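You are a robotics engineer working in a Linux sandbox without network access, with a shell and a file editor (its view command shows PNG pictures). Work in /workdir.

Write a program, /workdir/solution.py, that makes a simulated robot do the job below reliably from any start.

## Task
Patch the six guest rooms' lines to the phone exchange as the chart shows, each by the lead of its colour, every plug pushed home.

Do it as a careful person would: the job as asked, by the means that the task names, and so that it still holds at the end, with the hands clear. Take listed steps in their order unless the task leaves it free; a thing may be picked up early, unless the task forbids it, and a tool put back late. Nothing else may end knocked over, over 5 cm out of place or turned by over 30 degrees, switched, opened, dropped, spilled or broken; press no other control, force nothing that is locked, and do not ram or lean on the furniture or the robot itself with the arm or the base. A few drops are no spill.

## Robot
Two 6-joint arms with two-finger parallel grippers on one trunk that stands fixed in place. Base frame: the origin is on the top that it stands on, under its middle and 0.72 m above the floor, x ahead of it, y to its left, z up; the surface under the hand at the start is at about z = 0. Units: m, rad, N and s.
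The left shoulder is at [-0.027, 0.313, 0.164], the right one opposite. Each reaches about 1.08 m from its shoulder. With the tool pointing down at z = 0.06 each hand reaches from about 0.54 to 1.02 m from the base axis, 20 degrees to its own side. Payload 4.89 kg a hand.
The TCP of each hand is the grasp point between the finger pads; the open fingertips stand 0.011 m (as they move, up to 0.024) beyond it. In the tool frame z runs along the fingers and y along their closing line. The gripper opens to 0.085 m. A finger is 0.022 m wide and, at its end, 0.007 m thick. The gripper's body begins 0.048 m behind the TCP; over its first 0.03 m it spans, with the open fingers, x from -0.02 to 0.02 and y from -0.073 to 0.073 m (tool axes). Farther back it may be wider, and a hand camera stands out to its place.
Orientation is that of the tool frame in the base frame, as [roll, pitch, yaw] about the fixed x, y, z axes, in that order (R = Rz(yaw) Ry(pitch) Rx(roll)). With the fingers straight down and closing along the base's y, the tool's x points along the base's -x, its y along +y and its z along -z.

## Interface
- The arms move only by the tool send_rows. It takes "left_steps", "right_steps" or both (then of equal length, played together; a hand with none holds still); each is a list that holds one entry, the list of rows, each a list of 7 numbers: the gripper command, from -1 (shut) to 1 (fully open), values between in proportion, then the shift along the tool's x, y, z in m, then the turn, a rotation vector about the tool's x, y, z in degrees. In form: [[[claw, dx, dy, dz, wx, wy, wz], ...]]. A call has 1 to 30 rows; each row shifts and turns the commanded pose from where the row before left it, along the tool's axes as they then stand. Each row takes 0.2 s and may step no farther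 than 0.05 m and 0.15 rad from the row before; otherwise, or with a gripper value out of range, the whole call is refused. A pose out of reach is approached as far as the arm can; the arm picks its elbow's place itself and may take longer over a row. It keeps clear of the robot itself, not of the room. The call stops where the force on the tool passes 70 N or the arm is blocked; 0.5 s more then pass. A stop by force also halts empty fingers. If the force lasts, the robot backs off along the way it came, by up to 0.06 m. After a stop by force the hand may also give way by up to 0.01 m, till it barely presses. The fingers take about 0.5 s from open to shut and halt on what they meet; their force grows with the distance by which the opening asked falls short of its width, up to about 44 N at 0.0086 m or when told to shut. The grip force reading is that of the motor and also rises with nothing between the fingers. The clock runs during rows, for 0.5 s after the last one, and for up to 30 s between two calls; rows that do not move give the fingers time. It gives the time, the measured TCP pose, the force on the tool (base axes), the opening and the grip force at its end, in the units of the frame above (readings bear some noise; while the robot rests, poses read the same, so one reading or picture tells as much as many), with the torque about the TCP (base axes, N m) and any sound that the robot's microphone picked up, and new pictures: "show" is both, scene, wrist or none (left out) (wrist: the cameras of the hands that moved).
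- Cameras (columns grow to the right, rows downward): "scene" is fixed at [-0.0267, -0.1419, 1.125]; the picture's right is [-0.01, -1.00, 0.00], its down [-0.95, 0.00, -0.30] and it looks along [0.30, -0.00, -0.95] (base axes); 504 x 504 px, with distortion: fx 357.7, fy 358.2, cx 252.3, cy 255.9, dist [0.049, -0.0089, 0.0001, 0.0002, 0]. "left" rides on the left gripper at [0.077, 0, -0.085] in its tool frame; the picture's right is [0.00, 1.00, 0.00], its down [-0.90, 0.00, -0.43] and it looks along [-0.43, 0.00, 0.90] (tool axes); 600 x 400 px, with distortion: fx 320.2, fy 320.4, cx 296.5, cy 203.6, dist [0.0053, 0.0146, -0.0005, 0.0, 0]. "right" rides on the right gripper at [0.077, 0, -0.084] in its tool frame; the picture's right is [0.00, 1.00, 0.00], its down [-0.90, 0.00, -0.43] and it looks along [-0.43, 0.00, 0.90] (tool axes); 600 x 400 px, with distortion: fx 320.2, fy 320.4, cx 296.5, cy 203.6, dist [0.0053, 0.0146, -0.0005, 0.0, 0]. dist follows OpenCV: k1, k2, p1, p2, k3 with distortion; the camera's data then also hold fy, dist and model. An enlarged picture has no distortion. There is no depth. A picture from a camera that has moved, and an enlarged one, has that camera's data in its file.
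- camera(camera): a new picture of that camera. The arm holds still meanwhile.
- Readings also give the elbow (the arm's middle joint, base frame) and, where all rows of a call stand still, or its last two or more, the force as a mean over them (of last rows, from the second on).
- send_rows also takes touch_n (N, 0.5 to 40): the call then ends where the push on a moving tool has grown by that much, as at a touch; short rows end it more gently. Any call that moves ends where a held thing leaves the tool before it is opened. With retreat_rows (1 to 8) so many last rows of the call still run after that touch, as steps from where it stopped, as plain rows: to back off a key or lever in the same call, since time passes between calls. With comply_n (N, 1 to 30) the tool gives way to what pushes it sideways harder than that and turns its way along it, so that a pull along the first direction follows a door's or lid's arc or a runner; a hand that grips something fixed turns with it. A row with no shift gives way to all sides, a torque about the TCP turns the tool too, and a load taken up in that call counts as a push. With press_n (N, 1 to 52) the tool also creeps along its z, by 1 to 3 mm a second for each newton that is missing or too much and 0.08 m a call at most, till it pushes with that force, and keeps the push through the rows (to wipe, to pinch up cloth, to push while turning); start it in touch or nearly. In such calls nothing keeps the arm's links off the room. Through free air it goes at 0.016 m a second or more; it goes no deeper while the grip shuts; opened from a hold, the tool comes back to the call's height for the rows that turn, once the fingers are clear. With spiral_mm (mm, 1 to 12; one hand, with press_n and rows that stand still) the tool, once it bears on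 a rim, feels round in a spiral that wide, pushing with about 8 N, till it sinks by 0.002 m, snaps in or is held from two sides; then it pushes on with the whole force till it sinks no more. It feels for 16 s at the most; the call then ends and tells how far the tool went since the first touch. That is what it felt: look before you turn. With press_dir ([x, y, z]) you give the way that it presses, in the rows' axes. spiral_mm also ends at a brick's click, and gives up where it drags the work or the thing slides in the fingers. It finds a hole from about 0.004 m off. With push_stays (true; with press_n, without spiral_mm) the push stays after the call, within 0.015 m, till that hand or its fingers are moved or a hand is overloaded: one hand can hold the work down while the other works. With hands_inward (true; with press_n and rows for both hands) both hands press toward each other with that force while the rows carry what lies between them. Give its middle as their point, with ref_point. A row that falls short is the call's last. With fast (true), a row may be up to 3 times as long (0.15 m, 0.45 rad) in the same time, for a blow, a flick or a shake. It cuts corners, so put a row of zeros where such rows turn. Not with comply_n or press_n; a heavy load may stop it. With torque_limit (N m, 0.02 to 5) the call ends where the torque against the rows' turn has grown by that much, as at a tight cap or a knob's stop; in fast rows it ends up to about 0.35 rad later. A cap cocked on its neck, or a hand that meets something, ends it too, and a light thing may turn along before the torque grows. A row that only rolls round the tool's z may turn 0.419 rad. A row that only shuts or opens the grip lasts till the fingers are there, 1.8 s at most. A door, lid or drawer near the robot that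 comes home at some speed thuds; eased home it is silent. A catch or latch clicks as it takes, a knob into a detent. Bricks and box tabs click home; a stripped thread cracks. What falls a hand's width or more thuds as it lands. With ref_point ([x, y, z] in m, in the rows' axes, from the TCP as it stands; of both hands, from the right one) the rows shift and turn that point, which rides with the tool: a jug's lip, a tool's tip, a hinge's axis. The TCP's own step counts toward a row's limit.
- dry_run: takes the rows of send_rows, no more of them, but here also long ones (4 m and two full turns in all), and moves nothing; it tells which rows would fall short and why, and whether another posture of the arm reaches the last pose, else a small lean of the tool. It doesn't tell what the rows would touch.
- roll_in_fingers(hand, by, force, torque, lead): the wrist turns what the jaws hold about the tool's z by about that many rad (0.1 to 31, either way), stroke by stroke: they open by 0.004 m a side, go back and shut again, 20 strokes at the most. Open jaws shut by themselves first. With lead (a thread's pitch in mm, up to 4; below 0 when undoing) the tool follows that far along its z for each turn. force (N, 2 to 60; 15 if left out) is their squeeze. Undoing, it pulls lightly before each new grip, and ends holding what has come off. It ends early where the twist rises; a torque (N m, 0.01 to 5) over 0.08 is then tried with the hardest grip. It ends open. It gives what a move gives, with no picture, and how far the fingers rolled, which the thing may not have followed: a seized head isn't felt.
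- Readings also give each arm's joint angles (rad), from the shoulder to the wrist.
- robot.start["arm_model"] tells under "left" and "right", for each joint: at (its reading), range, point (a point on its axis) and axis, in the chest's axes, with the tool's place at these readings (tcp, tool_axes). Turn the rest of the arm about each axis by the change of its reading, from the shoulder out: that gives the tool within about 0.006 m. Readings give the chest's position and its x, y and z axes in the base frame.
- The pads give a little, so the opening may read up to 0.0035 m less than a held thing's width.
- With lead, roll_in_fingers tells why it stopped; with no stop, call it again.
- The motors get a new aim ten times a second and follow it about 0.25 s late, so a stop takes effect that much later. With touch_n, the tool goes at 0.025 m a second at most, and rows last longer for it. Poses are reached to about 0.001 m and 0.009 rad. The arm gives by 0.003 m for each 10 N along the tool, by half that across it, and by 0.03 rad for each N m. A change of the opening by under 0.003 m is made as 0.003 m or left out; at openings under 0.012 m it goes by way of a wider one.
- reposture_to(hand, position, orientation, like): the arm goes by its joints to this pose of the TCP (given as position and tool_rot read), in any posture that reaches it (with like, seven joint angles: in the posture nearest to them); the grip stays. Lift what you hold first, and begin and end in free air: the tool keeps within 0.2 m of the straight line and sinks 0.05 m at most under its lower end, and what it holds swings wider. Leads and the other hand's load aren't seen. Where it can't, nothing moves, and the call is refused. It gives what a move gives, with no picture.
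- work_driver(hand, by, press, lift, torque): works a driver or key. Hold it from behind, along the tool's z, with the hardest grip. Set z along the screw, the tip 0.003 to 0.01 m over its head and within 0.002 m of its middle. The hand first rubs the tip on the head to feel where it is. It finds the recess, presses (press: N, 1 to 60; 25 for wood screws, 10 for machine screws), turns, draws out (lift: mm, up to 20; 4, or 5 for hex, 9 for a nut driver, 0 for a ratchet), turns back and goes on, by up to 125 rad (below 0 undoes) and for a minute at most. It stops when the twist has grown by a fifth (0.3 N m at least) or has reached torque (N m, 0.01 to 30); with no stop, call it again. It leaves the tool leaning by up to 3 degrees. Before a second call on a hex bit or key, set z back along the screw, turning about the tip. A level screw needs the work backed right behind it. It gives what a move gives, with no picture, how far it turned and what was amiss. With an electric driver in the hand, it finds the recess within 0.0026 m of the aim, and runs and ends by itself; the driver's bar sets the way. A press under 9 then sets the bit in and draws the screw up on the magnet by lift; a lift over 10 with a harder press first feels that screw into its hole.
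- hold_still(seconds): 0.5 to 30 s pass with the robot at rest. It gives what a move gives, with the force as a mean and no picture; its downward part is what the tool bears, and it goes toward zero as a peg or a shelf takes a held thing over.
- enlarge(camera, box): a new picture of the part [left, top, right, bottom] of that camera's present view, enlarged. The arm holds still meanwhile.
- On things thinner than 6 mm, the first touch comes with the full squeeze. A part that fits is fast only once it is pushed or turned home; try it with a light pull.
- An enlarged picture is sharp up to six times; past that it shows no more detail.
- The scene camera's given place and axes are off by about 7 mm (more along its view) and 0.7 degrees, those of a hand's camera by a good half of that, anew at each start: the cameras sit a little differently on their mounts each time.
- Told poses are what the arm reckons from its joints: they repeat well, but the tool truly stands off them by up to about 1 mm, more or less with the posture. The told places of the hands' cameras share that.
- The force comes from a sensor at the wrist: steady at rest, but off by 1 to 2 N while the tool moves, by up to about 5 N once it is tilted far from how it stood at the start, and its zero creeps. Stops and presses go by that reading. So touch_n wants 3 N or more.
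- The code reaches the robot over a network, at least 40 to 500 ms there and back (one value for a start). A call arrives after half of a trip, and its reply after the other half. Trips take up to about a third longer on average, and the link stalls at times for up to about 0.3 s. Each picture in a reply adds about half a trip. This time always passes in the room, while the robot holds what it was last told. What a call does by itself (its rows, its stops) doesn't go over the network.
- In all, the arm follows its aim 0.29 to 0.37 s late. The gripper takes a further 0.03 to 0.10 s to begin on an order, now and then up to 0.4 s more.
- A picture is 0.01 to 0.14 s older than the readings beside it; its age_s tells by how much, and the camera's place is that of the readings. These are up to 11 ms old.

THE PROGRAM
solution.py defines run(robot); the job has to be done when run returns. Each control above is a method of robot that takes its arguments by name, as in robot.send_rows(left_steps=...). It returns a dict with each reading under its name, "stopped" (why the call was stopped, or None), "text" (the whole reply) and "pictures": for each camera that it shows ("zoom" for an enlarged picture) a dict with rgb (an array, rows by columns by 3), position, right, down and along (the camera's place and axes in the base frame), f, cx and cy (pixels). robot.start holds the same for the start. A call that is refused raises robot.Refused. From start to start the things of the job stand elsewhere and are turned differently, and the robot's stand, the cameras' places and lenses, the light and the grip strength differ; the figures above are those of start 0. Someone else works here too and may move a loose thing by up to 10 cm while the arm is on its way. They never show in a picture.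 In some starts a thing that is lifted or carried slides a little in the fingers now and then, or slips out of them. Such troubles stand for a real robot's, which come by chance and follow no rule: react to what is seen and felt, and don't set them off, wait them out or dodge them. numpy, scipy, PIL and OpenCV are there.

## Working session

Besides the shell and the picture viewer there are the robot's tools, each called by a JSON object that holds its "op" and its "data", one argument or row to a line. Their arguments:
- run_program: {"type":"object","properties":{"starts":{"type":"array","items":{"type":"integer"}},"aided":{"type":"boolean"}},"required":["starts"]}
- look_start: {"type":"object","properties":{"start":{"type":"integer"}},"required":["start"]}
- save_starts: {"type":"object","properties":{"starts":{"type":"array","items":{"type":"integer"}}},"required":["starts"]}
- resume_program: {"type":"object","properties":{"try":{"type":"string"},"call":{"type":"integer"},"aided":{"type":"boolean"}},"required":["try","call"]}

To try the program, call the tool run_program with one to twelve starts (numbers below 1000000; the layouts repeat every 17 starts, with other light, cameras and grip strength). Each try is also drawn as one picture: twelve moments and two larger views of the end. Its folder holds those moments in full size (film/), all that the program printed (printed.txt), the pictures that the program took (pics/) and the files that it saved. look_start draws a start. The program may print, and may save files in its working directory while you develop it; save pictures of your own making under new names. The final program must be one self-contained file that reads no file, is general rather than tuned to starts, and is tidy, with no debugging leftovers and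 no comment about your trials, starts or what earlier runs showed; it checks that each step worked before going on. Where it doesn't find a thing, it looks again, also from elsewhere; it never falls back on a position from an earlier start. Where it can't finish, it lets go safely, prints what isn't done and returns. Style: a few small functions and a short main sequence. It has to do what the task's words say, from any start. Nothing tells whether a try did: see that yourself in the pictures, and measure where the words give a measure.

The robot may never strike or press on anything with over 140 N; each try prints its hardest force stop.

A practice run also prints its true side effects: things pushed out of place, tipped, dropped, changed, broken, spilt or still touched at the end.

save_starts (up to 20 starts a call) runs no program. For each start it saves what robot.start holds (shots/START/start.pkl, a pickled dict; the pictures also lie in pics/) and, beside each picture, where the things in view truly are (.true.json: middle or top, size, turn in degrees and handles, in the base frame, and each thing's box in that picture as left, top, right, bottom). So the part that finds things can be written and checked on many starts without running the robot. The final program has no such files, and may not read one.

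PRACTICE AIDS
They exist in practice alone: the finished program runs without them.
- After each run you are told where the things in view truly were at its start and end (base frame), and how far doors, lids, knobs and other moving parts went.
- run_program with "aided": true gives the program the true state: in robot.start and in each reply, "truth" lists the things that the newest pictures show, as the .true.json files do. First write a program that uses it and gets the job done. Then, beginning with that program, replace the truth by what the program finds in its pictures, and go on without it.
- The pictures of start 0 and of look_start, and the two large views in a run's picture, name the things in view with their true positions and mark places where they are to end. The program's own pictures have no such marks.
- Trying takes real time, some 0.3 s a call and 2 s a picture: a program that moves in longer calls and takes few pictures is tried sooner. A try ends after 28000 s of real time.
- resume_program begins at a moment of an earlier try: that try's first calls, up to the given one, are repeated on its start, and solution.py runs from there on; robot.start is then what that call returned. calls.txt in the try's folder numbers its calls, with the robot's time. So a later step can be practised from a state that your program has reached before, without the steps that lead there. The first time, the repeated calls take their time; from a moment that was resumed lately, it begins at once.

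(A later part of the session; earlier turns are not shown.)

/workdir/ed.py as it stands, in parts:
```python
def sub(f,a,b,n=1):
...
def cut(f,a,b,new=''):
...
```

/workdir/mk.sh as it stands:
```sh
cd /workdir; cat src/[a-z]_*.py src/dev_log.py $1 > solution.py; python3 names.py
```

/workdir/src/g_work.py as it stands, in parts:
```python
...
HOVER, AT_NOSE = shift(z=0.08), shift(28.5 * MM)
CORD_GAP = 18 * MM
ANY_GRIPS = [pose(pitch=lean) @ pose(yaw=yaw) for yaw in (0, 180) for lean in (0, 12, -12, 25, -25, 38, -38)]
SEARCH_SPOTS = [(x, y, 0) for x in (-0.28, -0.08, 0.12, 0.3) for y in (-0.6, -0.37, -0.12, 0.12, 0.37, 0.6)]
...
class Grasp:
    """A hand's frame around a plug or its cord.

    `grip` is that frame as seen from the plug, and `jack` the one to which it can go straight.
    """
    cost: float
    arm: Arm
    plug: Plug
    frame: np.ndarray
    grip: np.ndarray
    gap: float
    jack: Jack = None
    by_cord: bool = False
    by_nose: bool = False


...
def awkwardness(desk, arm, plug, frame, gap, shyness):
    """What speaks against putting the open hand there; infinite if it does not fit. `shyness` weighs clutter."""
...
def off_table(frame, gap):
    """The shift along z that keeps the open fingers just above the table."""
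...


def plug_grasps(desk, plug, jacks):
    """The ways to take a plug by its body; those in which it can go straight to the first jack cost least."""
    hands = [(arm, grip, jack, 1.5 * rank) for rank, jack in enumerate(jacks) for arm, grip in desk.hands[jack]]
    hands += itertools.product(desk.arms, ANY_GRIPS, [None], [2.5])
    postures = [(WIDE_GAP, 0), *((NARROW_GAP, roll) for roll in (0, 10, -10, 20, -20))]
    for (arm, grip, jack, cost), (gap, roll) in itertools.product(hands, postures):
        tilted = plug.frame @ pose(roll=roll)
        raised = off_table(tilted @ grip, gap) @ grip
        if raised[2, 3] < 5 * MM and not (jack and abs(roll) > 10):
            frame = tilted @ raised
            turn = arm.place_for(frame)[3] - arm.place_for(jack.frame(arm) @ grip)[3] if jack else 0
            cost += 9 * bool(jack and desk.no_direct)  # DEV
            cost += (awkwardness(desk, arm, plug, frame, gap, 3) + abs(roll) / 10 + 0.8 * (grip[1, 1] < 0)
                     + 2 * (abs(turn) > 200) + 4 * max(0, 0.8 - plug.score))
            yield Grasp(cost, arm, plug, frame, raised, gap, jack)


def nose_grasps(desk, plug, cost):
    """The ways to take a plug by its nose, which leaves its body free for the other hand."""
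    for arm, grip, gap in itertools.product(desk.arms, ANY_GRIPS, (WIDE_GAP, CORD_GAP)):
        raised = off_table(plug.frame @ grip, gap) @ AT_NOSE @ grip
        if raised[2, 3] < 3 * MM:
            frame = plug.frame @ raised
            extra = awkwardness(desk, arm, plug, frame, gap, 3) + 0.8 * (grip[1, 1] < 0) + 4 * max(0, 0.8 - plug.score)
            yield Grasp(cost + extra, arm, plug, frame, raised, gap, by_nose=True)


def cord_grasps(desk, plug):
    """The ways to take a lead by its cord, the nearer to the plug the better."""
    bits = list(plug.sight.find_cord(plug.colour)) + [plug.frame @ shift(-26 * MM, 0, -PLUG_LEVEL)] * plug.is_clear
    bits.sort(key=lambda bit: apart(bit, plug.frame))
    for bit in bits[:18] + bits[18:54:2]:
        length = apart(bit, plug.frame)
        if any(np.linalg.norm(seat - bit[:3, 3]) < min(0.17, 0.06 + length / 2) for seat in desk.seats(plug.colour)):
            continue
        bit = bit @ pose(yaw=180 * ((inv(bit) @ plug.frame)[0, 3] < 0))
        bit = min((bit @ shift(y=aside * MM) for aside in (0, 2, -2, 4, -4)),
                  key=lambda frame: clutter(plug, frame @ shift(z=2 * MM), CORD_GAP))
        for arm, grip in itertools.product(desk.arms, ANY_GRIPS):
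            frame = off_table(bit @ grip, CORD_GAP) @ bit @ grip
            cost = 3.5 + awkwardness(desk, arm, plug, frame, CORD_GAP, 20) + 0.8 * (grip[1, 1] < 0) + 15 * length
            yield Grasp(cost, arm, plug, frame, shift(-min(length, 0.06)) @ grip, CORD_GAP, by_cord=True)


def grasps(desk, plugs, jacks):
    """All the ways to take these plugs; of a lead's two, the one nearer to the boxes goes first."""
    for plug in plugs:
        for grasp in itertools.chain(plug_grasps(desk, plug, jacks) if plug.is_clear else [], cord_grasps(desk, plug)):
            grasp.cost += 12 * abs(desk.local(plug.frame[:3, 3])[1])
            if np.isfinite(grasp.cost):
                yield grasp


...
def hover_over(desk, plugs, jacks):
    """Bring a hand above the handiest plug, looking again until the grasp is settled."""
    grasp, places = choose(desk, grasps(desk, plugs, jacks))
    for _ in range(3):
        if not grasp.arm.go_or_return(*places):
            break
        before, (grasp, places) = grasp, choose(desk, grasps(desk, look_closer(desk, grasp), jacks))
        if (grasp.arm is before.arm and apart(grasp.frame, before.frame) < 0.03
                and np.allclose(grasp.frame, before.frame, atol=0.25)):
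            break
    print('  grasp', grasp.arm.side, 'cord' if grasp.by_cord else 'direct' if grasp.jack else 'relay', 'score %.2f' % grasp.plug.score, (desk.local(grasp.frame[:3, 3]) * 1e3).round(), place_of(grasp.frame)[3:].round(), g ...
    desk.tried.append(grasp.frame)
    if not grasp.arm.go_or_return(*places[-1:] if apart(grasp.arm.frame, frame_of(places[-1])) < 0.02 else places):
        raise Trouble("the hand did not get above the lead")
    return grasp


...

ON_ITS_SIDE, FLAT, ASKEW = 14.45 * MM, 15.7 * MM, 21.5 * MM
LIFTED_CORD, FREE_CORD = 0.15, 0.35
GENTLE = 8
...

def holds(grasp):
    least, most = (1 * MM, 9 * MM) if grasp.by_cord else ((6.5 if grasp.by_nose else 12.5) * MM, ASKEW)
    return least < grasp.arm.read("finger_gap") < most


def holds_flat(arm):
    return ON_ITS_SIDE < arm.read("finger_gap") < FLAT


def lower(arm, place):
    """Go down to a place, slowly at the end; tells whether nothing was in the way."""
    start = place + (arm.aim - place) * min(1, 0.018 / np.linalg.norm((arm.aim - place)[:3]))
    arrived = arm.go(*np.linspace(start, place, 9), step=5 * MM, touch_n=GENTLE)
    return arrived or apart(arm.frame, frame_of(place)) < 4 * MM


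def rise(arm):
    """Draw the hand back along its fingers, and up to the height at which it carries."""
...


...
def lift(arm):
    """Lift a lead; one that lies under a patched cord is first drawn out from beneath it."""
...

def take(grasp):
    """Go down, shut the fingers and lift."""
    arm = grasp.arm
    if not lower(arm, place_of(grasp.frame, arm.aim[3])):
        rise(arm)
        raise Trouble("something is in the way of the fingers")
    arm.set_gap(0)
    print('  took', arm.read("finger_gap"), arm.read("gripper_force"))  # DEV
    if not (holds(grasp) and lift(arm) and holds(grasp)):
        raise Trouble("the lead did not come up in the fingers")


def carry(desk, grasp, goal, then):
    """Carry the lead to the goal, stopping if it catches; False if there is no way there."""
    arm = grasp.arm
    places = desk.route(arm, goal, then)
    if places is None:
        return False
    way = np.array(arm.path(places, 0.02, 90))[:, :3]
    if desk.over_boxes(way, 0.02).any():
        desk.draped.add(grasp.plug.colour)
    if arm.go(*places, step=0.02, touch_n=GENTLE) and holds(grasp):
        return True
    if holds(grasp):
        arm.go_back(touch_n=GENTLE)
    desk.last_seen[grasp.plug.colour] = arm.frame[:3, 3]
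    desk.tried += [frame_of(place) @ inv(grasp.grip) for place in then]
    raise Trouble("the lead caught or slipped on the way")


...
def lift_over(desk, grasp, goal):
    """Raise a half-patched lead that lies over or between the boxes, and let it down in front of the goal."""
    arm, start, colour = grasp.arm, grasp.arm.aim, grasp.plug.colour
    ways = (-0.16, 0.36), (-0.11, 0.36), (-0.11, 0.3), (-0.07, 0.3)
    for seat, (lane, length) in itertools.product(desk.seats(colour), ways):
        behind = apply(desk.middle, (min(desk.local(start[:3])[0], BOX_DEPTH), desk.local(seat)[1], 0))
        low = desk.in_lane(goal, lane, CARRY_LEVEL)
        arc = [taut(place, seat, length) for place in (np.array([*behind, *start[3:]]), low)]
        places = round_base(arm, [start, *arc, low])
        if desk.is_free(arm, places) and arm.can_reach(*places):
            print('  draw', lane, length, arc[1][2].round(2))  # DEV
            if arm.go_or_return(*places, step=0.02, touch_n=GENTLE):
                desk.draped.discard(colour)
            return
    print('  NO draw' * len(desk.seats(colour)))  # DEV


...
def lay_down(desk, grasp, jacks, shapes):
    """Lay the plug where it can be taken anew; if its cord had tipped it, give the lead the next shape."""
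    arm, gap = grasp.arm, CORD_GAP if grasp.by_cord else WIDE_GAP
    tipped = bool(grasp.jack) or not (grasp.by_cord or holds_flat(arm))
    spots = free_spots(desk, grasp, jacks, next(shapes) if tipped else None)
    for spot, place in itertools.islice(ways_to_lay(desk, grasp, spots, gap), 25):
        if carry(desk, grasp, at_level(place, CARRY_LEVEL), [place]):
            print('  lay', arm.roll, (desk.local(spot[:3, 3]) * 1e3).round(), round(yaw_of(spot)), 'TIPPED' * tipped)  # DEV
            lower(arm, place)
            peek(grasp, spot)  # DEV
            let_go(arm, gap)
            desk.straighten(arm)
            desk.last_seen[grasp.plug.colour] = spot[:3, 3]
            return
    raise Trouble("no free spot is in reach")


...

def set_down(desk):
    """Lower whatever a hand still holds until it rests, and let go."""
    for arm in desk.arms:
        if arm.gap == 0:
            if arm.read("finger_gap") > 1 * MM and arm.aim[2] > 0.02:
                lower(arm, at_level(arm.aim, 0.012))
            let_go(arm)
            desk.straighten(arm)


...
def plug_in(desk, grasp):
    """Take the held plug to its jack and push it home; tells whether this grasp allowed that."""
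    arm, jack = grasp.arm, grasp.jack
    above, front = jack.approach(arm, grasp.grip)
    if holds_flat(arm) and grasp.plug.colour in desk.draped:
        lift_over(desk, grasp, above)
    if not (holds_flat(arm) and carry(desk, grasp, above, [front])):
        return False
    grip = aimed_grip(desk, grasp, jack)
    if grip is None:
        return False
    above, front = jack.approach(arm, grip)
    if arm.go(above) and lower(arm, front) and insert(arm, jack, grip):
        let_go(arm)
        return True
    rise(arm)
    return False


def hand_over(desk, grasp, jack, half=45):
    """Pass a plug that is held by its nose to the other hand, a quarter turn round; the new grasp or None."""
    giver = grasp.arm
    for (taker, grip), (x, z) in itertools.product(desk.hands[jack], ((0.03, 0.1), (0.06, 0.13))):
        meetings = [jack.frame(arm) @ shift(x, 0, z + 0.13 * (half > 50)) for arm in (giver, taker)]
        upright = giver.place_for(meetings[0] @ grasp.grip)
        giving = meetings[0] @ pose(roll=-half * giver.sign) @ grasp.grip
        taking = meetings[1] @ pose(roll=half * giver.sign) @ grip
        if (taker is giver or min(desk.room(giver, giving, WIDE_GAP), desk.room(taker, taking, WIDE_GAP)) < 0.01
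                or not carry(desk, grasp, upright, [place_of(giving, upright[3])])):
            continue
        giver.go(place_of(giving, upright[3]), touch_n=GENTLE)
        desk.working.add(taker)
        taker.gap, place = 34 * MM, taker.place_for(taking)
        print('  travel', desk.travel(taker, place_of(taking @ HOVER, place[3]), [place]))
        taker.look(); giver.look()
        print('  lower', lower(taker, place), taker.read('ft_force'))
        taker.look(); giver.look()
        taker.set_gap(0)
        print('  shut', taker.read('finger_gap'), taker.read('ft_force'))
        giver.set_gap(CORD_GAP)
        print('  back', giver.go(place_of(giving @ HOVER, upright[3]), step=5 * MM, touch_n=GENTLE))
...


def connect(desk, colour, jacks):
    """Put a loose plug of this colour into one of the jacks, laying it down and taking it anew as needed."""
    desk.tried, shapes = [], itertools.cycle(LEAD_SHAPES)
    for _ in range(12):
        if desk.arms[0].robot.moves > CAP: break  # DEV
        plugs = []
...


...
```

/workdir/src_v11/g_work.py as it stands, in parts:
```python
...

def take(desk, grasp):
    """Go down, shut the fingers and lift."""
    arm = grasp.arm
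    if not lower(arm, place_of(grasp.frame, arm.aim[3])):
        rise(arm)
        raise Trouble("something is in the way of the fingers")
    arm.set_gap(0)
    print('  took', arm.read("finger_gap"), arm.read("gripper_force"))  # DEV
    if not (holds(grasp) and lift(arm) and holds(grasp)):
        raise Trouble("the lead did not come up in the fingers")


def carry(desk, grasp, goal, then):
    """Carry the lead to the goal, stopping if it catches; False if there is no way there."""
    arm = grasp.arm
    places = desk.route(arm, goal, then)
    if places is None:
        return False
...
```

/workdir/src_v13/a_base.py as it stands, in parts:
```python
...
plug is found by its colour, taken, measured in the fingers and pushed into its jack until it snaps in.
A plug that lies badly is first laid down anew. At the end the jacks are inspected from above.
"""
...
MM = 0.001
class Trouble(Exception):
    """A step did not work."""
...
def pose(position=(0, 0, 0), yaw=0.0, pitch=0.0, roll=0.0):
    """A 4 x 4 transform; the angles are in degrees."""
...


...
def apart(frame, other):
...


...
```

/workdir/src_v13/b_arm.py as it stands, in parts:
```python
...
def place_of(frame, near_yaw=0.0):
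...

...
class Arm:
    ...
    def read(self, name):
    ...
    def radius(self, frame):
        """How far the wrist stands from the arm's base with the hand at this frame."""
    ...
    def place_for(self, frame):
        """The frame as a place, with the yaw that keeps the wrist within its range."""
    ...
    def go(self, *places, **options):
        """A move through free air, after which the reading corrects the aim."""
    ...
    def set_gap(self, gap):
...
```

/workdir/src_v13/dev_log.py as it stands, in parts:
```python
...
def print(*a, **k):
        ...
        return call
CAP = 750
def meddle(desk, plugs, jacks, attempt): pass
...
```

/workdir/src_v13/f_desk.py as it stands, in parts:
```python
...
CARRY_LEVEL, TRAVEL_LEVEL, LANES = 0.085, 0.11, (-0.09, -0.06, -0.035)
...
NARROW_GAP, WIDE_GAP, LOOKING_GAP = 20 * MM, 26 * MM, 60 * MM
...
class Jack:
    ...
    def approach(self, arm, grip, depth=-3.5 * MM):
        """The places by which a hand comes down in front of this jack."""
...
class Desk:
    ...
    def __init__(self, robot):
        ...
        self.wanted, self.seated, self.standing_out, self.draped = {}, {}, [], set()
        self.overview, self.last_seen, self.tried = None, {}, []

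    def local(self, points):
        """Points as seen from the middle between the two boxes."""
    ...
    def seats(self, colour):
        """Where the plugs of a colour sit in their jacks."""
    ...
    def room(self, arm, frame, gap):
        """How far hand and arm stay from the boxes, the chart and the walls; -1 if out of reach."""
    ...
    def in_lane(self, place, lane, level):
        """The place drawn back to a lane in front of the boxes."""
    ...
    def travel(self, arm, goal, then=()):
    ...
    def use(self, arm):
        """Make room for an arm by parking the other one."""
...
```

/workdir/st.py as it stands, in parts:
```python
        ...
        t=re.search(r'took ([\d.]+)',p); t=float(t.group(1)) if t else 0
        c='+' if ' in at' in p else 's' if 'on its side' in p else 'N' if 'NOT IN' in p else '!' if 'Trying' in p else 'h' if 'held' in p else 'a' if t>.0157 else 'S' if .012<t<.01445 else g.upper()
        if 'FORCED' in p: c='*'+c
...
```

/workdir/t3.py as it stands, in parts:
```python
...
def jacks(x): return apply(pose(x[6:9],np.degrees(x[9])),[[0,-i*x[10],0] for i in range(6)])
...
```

View /workdir/v/a.png

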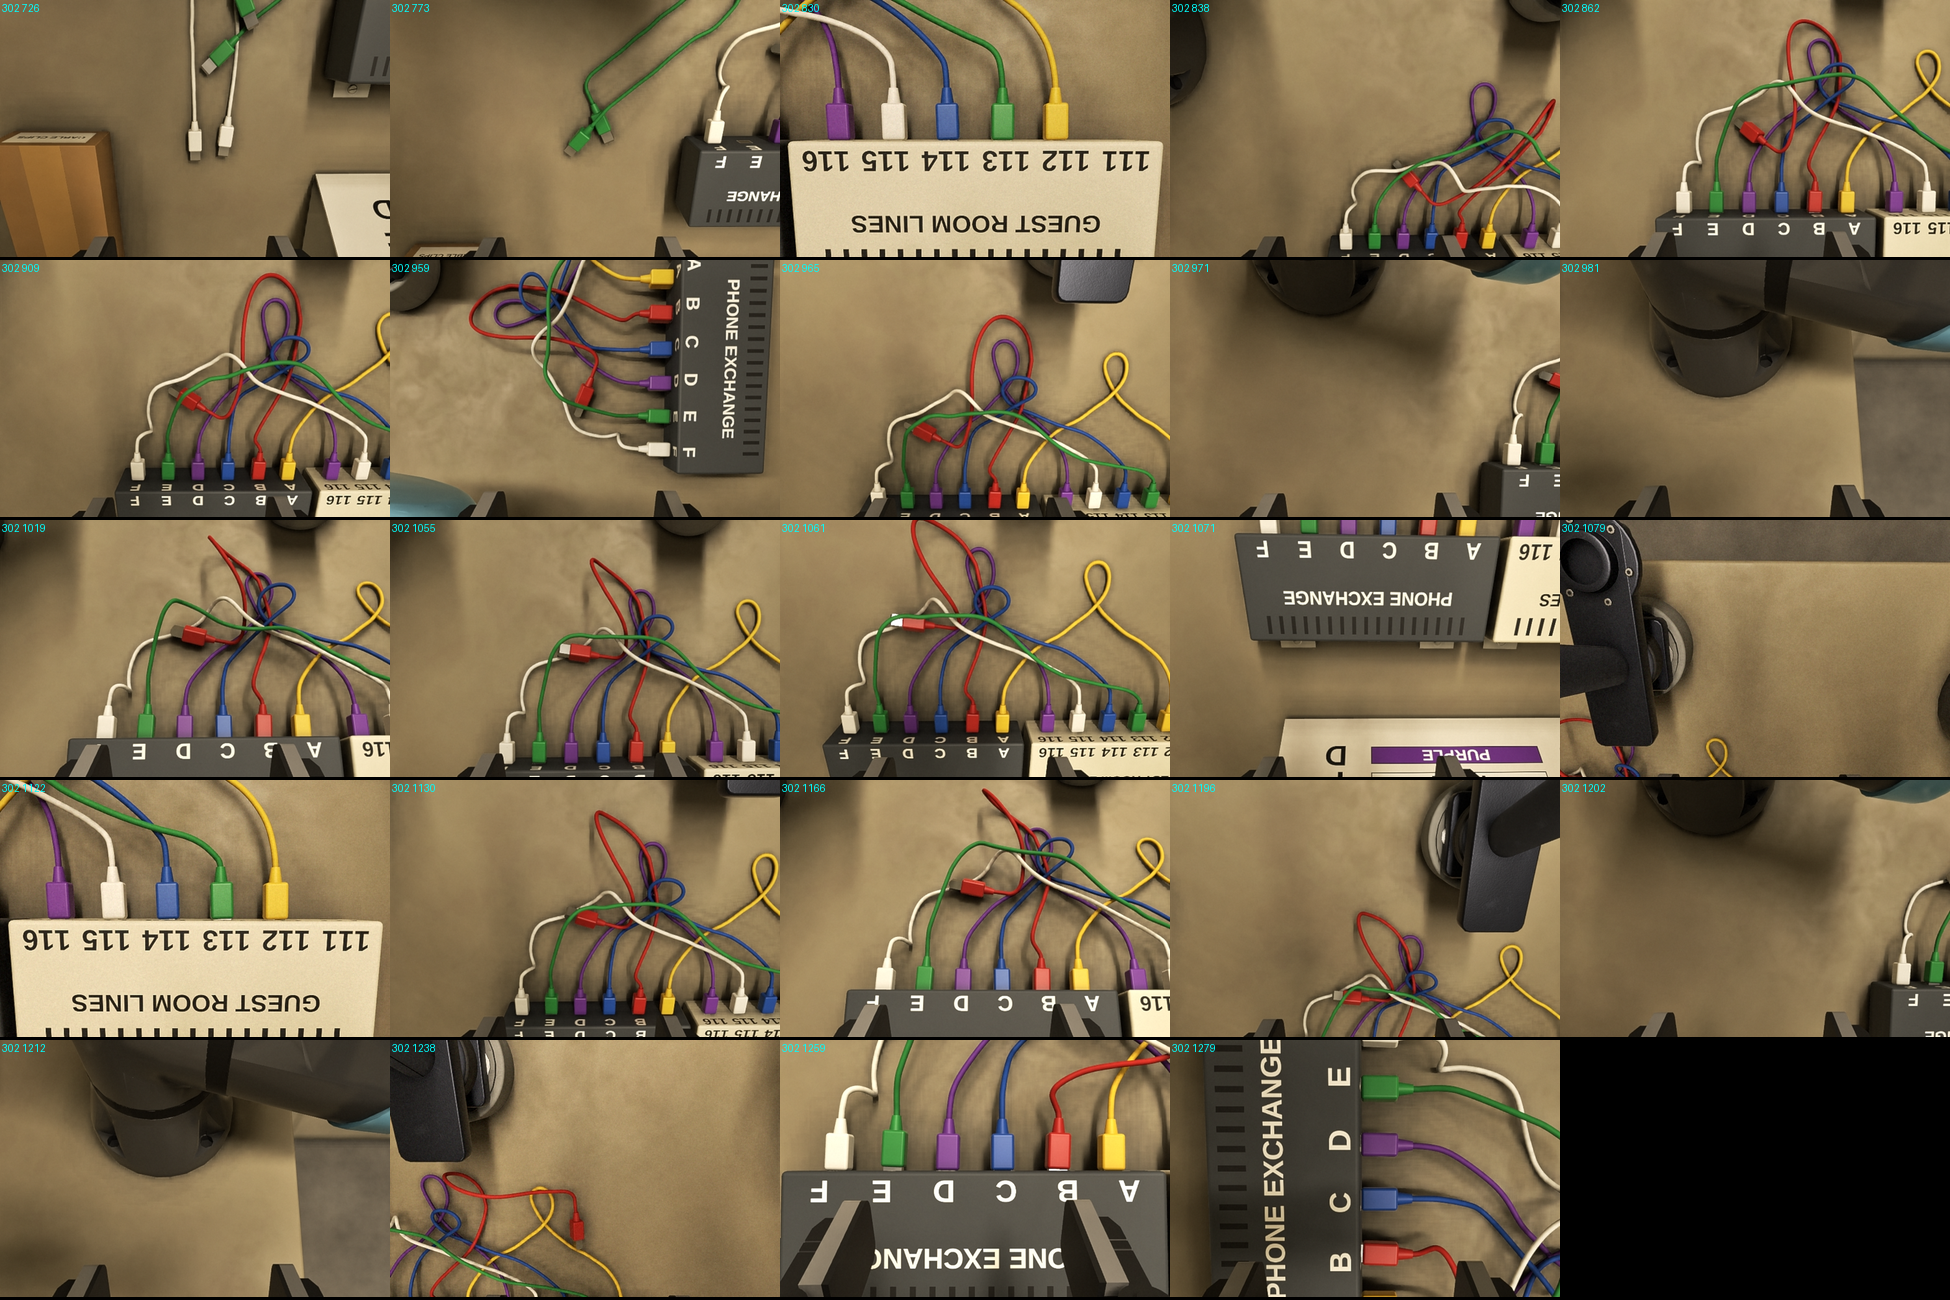

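```bash
cd /workdir && cat > e9.py <<'EOF'
from ed import *
sub('g_','CORD_GAP = 18 * MM\n','CORD_GAP, HANDOVER_GAP = 18 * MM, 32 * MM\n')
sub('g_','"""A hand\'s frame around a plug or its cord.','"""A hand\'s frame around a plug\'s body, its nose or its cord.')
cut('g_','def nose_grasps(','def cord_grasps(','''def meetings(desk, grasp, jack):
    """Where a plug held by its nose can change hands above the boxes: the giver's frame and the taker's grasp.

    Each hand leans to its own side, so that the two stand at right angles around the plug.
    """
    for aside, ahead, (taker, grip) in itertools.product((0, 0.08, -0.08), (0.03, 0.07), desk.hands[jack]):
        if taker is not grasp.arm and grip[0, 2] < grasp.grip[0, 2] + 0.01:
            frames = {arm: jack.frame(arm) @ pose((ahead, aside, 0.1), roll=-45 * arm.sign) @ hold
                      for arm, hold in ((grasp.arm, grasp.grip), (taker, grip))}
            if all(arm.radius(frame) > 0.26 and desk.room(arm, frame, WIDE_GAP) > 0.01 for arm, frame in frames.items()):
                yield frames[grasp.arm], Grasp(0, taker, grasp.plug, frames[taker], grip, HANDOVER_GAP, jack)


def nose_grasps(desk, plug, jacks):
    """The ways to take a plug by its nose; the best of all if it lies on its side and can change hands."""
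    for arm, grip, gap in itertools.product(desk.arms, ANY_GRIPS, (WIDE_GAP, CORD_GAP)):
        raised = off_table(plug.frame @ grip, gap) @ AT_NOSE @ grip
        if raised[2, 3] < 3 * MM:
            frame = plug.frame @ raised
            cost = 3 + awkwardness(desk, arm, plug, frame, gap, 3) + 0.8 * (grip[1, 1] < 0) + doubt(plug)
            grasp = Grasp(cost, arm, plug, frame, raised, gap, by_nose=True)
            grasp.cost -= 5 * (is_tipped(desk, plug) and any(meetings(desk, grasp, jacks[0])))
            yield grasp


''')
sub('g_','+ 2 * (abs(turn) > 200) + 4 * max(0, 0.8 - plug.score))','+ 2 * (abs(turn) > 200) + doubt(plug))')
sub('g_','def plug_grasps(','''def doubt(plug):
    return 4 * max(0, 0.8 - plug.score)


def is_tipped(desk, plug):
    """Whether the fingers have just felt this plug lying on its side."""
    return desk.tipped is not None and apart(desk.tipped, plug.frame) < 0.015


def body_grasps(''')
sub('g_','''        for grasp in itertools.chain(plug_grasps(desk, plug, jacks) if plug.is_clear else [], cord_grasps(desk, plug)):
''','''        firm = [*body_grasps(desk, plug, jacks), *nose_grasps(desk, plug, jacks)] if plug.is_clear else []
        for grasp in (*firm, *cord_grasps(desk, plug)):
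''')
sub('g_','min(0.17, 0.06 + length / 2)','min(0.17, 0.04 + 1.3 * length)')
sub('g_','''"""The ways to take a lead by its cord, the nearer to the plug the better."""''','''"""The ways to take a lead by its cord: the nearer to the plug the better, and not where it leaves a jack."""''')
sub('g_',"'cord' if grasp.by_cord else","'cord' if grasp.by_cord else 'pin' if grasp.by_nose else")
sub('g_','ON_ITS_SIDE, FLAT, ASKEW = 14.45 * MM, 15.7 * MM, 21.5 * MM','NOSE_ON_ITS_SIDE, ON_ITS_SIDE, FLAT, ASKEW = 9.5 * MM, 14.45 * MM, 15.7 * MM, 21.5 * MM')
cut('g_','def holds(grasp)','def lower(','''def holds(grasp):
    least = 1 * MM if grasp.by_cord else 6.5 * MM if grasp.by_nose else 12.5 * MM
    return least < grasp.arm.read("finger_gap") < (9 * MM if grasp.by_cord else ASKEW)


def holds_flat(arm):
    return ON_ITS_SIDE < arm.read("finger_gap") < FLAT


def holds_tipped(grasp):
    """Whether the fingers hold a plug otherwise than across its width."""
    narrow = grasp.arm.read("finger_gap") < NOSE_ON_ITS_SIDE
    return holds(grasp) and not grasp.by_cord and (narrow if grasp.by_nose else not holds_flat(grasp.arm))


''')
cut('g_','def take(grasp)','def carry(','''def take(desk, grasp):
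    """Go down, shut the fingers and lift; a plug that proves to lie on its side is left to be taken by its nose."""
    arm, known = grasp.arm, is_tipped(desk, grasp.plug)
    if not lower(arm, place_of(grasp.frame, arm.aim[3])):
        rise(arm)
        raise Trouble("something is in the way of the fingers")
    arm.set_gap(0)
    print('  took', arm.read("finger_gap"), arm.read("gripper_force"))  # DEV
    if holds_tipped(grasp) and grasp.jack and not known:
        desk.tipped = grasp.plug.frame
        raise Trouble("the plug lies on its side")
    desk.tipped = None
    if not (holds(grasp) and lift(arm) and holds(grasp)):
        raise Trouble("the lead did not come up in the fingers")


''')
sub('g_','tipped = bool(grasp.jack) or not (grasp.by_cord or holds_flat(arm))','tipped = bool(grasp.jack) or holds_tipped(grasp)')
cut('g_','def hand_over(','def connect(')
sub('g_','def set_down(desk)','''def take_over(desk, grasp):
    """Shut the fingers on a plug that the other hand holds out; they draw back if they do not get it flat."""
    arm, place = grasp.arm, grasp.arm.place_for(grasp.frame)
    hover = place_of(grasp.frame @ HOVER, place[3])
    desk.working.add(arm)
    arm.gap = grasp.gap
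    if not desk.travel(arm, hover, [place]):
        return False
    if lower(arm, place):
        arm.set_gap(0)
        print('  over', arm.read("finger_gap"), arm.read("ft_force"))  # DEV
        if holds_flat(arm):
            return True
        arm.set_gap(grasp.gap)
    arm.go(hover, step=5 * MM, touch_n=GENTLE)
    return False


def hand_over(desk, grasp, jack):
    """Right a tipped plug by passing it to the other hand; the grasp that holds it afterwards."""
    giver = grasp.arm
    for frame, taking in itertools.islice(meetings(desk, grasp, jack), 6):
        upright = desk.in_lane(jack.approach(giver, grasp.grip)[0], LANES[-1], CARRY_LEVEL)
        giving, drawn_back = (place_of(each, upright[3]) for each in (frame, frame @ HOVER))
        lift_over(desk, grasp, upright)
        if not carry(desk, grasp, upright, [giving, drawn_back]):
            continue
        if giver.go(giving, step=0.01, touch_n=GENTLE) and take_over(desk, taking):
            giver.set_gap(CORD_GAP)
            giver.go(drawn_back, step=5 * MM, touch_n=GENTLE)
            grasp, upright = taking, jack.approach(taking.arm, taking.grip)[0]
        desk.use(grasp.arm)
        grasp.arm.go(upright, step=0.01, touch_n=GENTLE)
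        print('  handed' if grasp is taking else '  NOT HANDED')  # DEV
        break
    return grasp


def set_down(desk)''')
sub('g_','''    if holds_flat(arm) and grasp.plug.colour in desk.draped:
''','''    if holds_flat(arm):
''')
sub('g_','itertools.product(desk.seats(colour), ways):','itertools.product(desk.seats(colour) if colour in desk.draped else [], ways):')
sub('g_',"'  NO draw' * len(desk.seats(colour))","'  NO draw' * len(desk.seats(colour)) * (colour in desk.draped)")
sub('g_','''            take(grasp)
''','''            take(desk, grasp)
            if grasp.by_nose and holds_tipped(grasp):
                grasp = hand_over(desk, grasp, jacks[0])
''')
sub('g_','    for _ in range(12):\n        if desk.arms','    for _ in range(16):\n        if desk.arms')
sub('f_','self.overview, self.last_seen, self.tried = None, {}, []','self.overview, self.last_seen, self.tried, self.tipped = None, {}, [], None')
sub('a_','A plug that lies badly is first laid down anew. At the end the jacks are inspected from above.','A plug that lies badly is first laid down anew, and one on its side is righted by passing it from hand\nto hand. At the end the jacks are inspected from above.')
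sub('st.py',"c='+' if","c='H+' if ' in at' in p and '  handed' in p else '+' if")
sub('src/dev_log.py','CAP = 750','CAP = 900')
EOF
PYTHONPATH=. python3 e9.py && python3 rs.py 036_start301 390 '
print(connect(desk, YELLOW, [Jack(1, 0)]))
patch(desk, PURPLE)
inspect(desk)
'
```

```text
unused meddle
[False, True, False, False, False, False, False, False, False, False, False, False]
```

{"op": "resume_program", "data": {
  "try": "036_start301",
  "call": 390
}}

```text
start 301: the program ran to its end; ended at 786 s after 155 calls; force stops 0; side effects: none; picture: runs/039_start301/film.png
truly, at the start (base frame, m): red patch lead middle [0.343, -0.278, 0.003]; red phone plug middle [0.453, -0.213, 0.007], turned -70.0 degrees; red phone plug middle [0.462, -0.247, 0.007], turned -63.0 degrees; yellow patch lead middle [0.433, 0.529, 0.003]; yellow phone plug middle [0.52, 0.494, 0.007], turned -69.0 degrees; yellow phone plug middle [0.532, 0.462, 0.007], turned -69.0 degrees; green patch lead middle [0.373, -0.102, 0.003]; green phone plug middle [0.496, -0.067, 0.007], turned -92.0 degrees; green phone plug middle [0.495, -0.101, 0.007], turned -92.0 degrees; blue patch lead middle [0.171, 0.558, 0.003]; blue phone plug middle [0.296, 0.544, 0.007], turned -104.0 degrees; blue phone plug middle [0.288, 0.511, 0.007], turned -104.0 degrees; white patch lead middle [0.257, -0.322, 0.004]; white phone plug middle [0.374, -0.276, 0.007], turned -77.0 degrees; white phone plug middle [0.381, -0.301, 0.007], turned -73.0 degrees; purple patch lead middle [0.328, 0.483, 0.003]
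truly, at the end (base frame, m): red patch lead middle [0.343, -0.278, 0.003]; red phone plug middle [0.453, -0.213, 0.007], turned -70.0 degrees; red phone plug middle [0.462, -0.247, 0.007], turned -63.0 degrees; yellow patch lead middle [0.226, 0.218, 0.028]; yellow phone plug middle [0.294, 0.321, 0.03], turned -89.0 degrees; yellow phone plug middle [0.295, 0.123, 0.03], turned -90.0 degrees; green patch lead middle [0.373, -0.102, 0.003]; green phone plug middle [0.496, -0.067, 0.007], turned -92.0 degrees; green phone plug middle [0.495, -0.101, 0.007], turned -92.0 degrees; blue patch lead middle [0.172, 0.558, 0.003]; blue phone plug middle [0.297, 0.545, 0.007], turned -103.0 degrees; blue phone plug middle [0.288, 0.511, 0.007], turned -104.0 degrees; white patch lead middle [0.257, -0.322, 0.004]; white phone plug middle [0.374, -0.276, 0.007], turned -77.0 degrees; white phone plug middle [0.381, -0.301, 0.007], turned -73.0 degrees; purple patch lead middle [0.179, 0.087, 0.011]
```

```bash
cd /workdir; grep -v "^inspect" runs/039_start301/out.txt; cat runs/039_start301/dry.txt | head
```

```text
yellow -> exchange A  call 393 t 490.5
  grasp left direct score 0.80 [194. 398.   7.] [-9.  0.  0.] 0.026000000000000002 
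  took 0.014 28.3
Trying the yellow lead again: the plug lies on its side.
yellow -> exchange A  call 405 t 511.1
  grasp left pin score 0.83 [215. 403.   7.] [6. 0. 0.] 0.026000000000000002 
  took 0.008 27.9

  over 0.0152 [-1.6  8.1  6.5]
  handed

  held 0.95 x -2.0 z 0.3 pitch 0.7 gap 0.0152 
    push -3.0 -> -2.7 [0.  0.3 0.6] 
    push 6.0 -> 4.8 [-4.9 -3.   1.8] 
    push 20.0 -> 13.6 [-18.9  -4.7   4.6] heard: snap
    push 13.6 -> 13.5 [-3.  -2.3  1.5] heard: snap
  in at 0.0 0.0

True
purple -> room 116  call 444 t 622.8
  grasp left direct score 0.93 [173. 337.   7.] [6. 0. 0.] 0.026000000000000002 
  took 0.0152 28.1

  held 0.18 x -0.4 z 0.4 pitch 0.0 gap 0.0148 
    push -3.0 -> -2.8 [-0.6  0.4  0.4] 
    push 6.0 -> 5.4 [-4.2  0.3  0. ] 
    push 20.0 -> 12.7 [-23.8  -2.3   5.7] heard: snap
    push 12.7 -> 12.6 [-1.2 -0.1 -3. ] heard: snap
  in at 0.0 0.0

purple -> exchange D  call 470 t 696.1
  grasp right direct score 0.94 [-132.  166.    7.] [64.  0. 10.] 0.02 
  took 0.0152 27.9

  held 0.80 x -1.1 z 0.5 pitch 0.4 gap 0.0148 
    push -3.0 -> -2.6 [0.2 0.4 0.6] heard: snap
    push 6.0 -> 4.6 [-3.2 -0.2  1.8] heard: snap
    push 20.0 -> 13.1 [-22.5  -0.2   4.9] heard: snap
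    push 13.1 -> 13.1 [-3.1 -0.8  1.2] heard: snap
  in at 0.0 0.0

479 right hand would fall short: row 12, 13, 14, 15, 16, 17, 18, 19, 20, 21, 22, 23 (row 12: the arm would meet the other arm; short by 0.021 m and 0.035 rad; no clear posture reaches the last pose from here; it does with the tool tur
480 right hand would fall short: row 12 (row 12: the arm would meet the other arm; short by 0.005 m and 0.0 rad; no clear posture reaches the last pose from here; it does with the tool turned by [-0.087, 0.244, -0.017] rad about the b
481 right hand would fall short: row 29 (row 29: the arm would meet the robot's body; short by 0.011 m and 0.0 rad; no clear posture reaches the last pose from here; it does with the tool turned by [-0.087, 0.244, -0.052] rad about th
482 right hand would fall short: row 12, 13, 14, 15, 16, 17, 18, 19, 20, 21, 22, 23, 24, 25, 26, 27, 28, 29 (row 12: the arm would meet the other arm; short by 0.021 m and 0.122 rad; no clear posture reaches the last pose from here; i
483 right hand would fall short: row 29 (row 29: the arm would meet the robot's body; short by 0.009 m and 0.0 rad; no clear posture reaches the last pose from here; it does with the tool turned by [0.244, 0.087, -0.017] rad about the
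484 right hand would fall short: row 29 (row 29: the arm would meet the robot's body; short by 0.012 m and 0.0 rad; no clear posture reaches the last pose from here; it does with the tool turned by [0.244, 0.087, -0.052] rad about the
485 right hand would fall short: row 10, 11, 12, 13, 14, 15, 16, 17, 18, 19, 20, 21, 22, 23, 24, 25 (row 10: the arm would meet the other arm; short by 0.005 m and 0.0 rad; no clear posture reaches the last pose from here; it does wit
489 right hand would fall short: row 10 (row 10: the arm would meet the robot's body; short by 0.008 m and 0.0 rad; no clear posture reaches the last pose from here; it does with the tool turned by [-0.087, 0.244, 0.0] rad about the b
490 right hand would fall short: row 12 (row 12: the arm would meet the robot's body; short by 0.008 m and 0.0 rad; no clear posture reaches the last pose from here; it does with the tool turned by [-0.087, 0.244, 0.0] rad about the b
491 right hand would fall short: row 12 (row 12: the arm would meet the robot's body; short by 0.008 m and 0.0 rad; no clear posture reaches the last pose from here; it does with the tool turned by [-0.087, 0.244, 0.0] rad about the b
```

View /workdir/runs/039_start301/film.png

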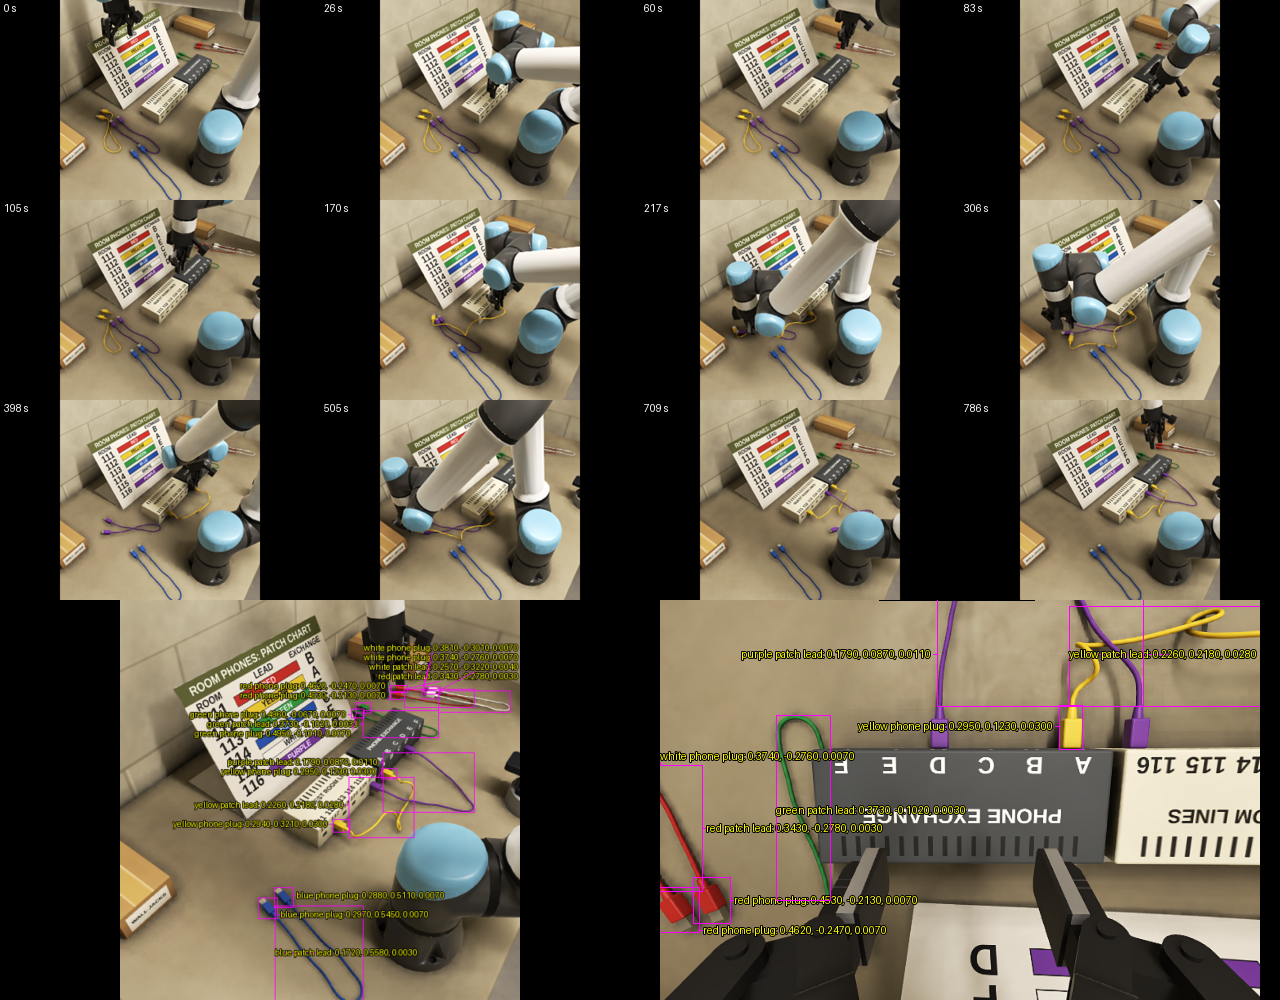

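```bash
cd /workdir && cat > v/force.txt <<'EOF'
CAP = 1300
_F = dict(count=0, on=False, accept=False)
_connect, _loose, _tipped, _take_over, _flat, _hand_over = connect, loose_plugs, holds_tipped, take_over, holds_flat, hand_over
def connect(desk, colour, jacks):
    _F['count'] += 1
    k = (_F['count'] + int(abs(desk.middle[1, 3]) * 1e4)) % 5
    _F['first'], _F['accept'] = k in (0, 1, 3), k != 3
    return _connect(desk, colour, jacks)
def loose_plugs(desk, colour):
    plugs = _loose(desk, colour)
    _F['on'], _F['first'] = _F['first'], False
    if _F['on']:
        print('  FORCED'); desk.tipped = min(plugs, key=lambda p: abs(desk.local(p.frame[:3, 3])[1])).frame
    return plugs
def holds_tipped(grasp):
    return _tipped(grasp) or (_F['on'] and grasp.by_nose)
def take_over(desk, grasp):
    if _F['on'] and _F['accept']: globals()['holds_flat'] = lambda arm: arm.read('finger_gap') > 0.012
    try: return _take_over(desk, grasp)
    finally: globals()['holds_flat'] = _flat
def hand_over(desk, grasp, jack):
    try: return _hand_over(desk, grasp, jack)
    finally: _F['on'] = False
EOF
sh mk.sh v/force.txt
```

```text
unused meddle
```

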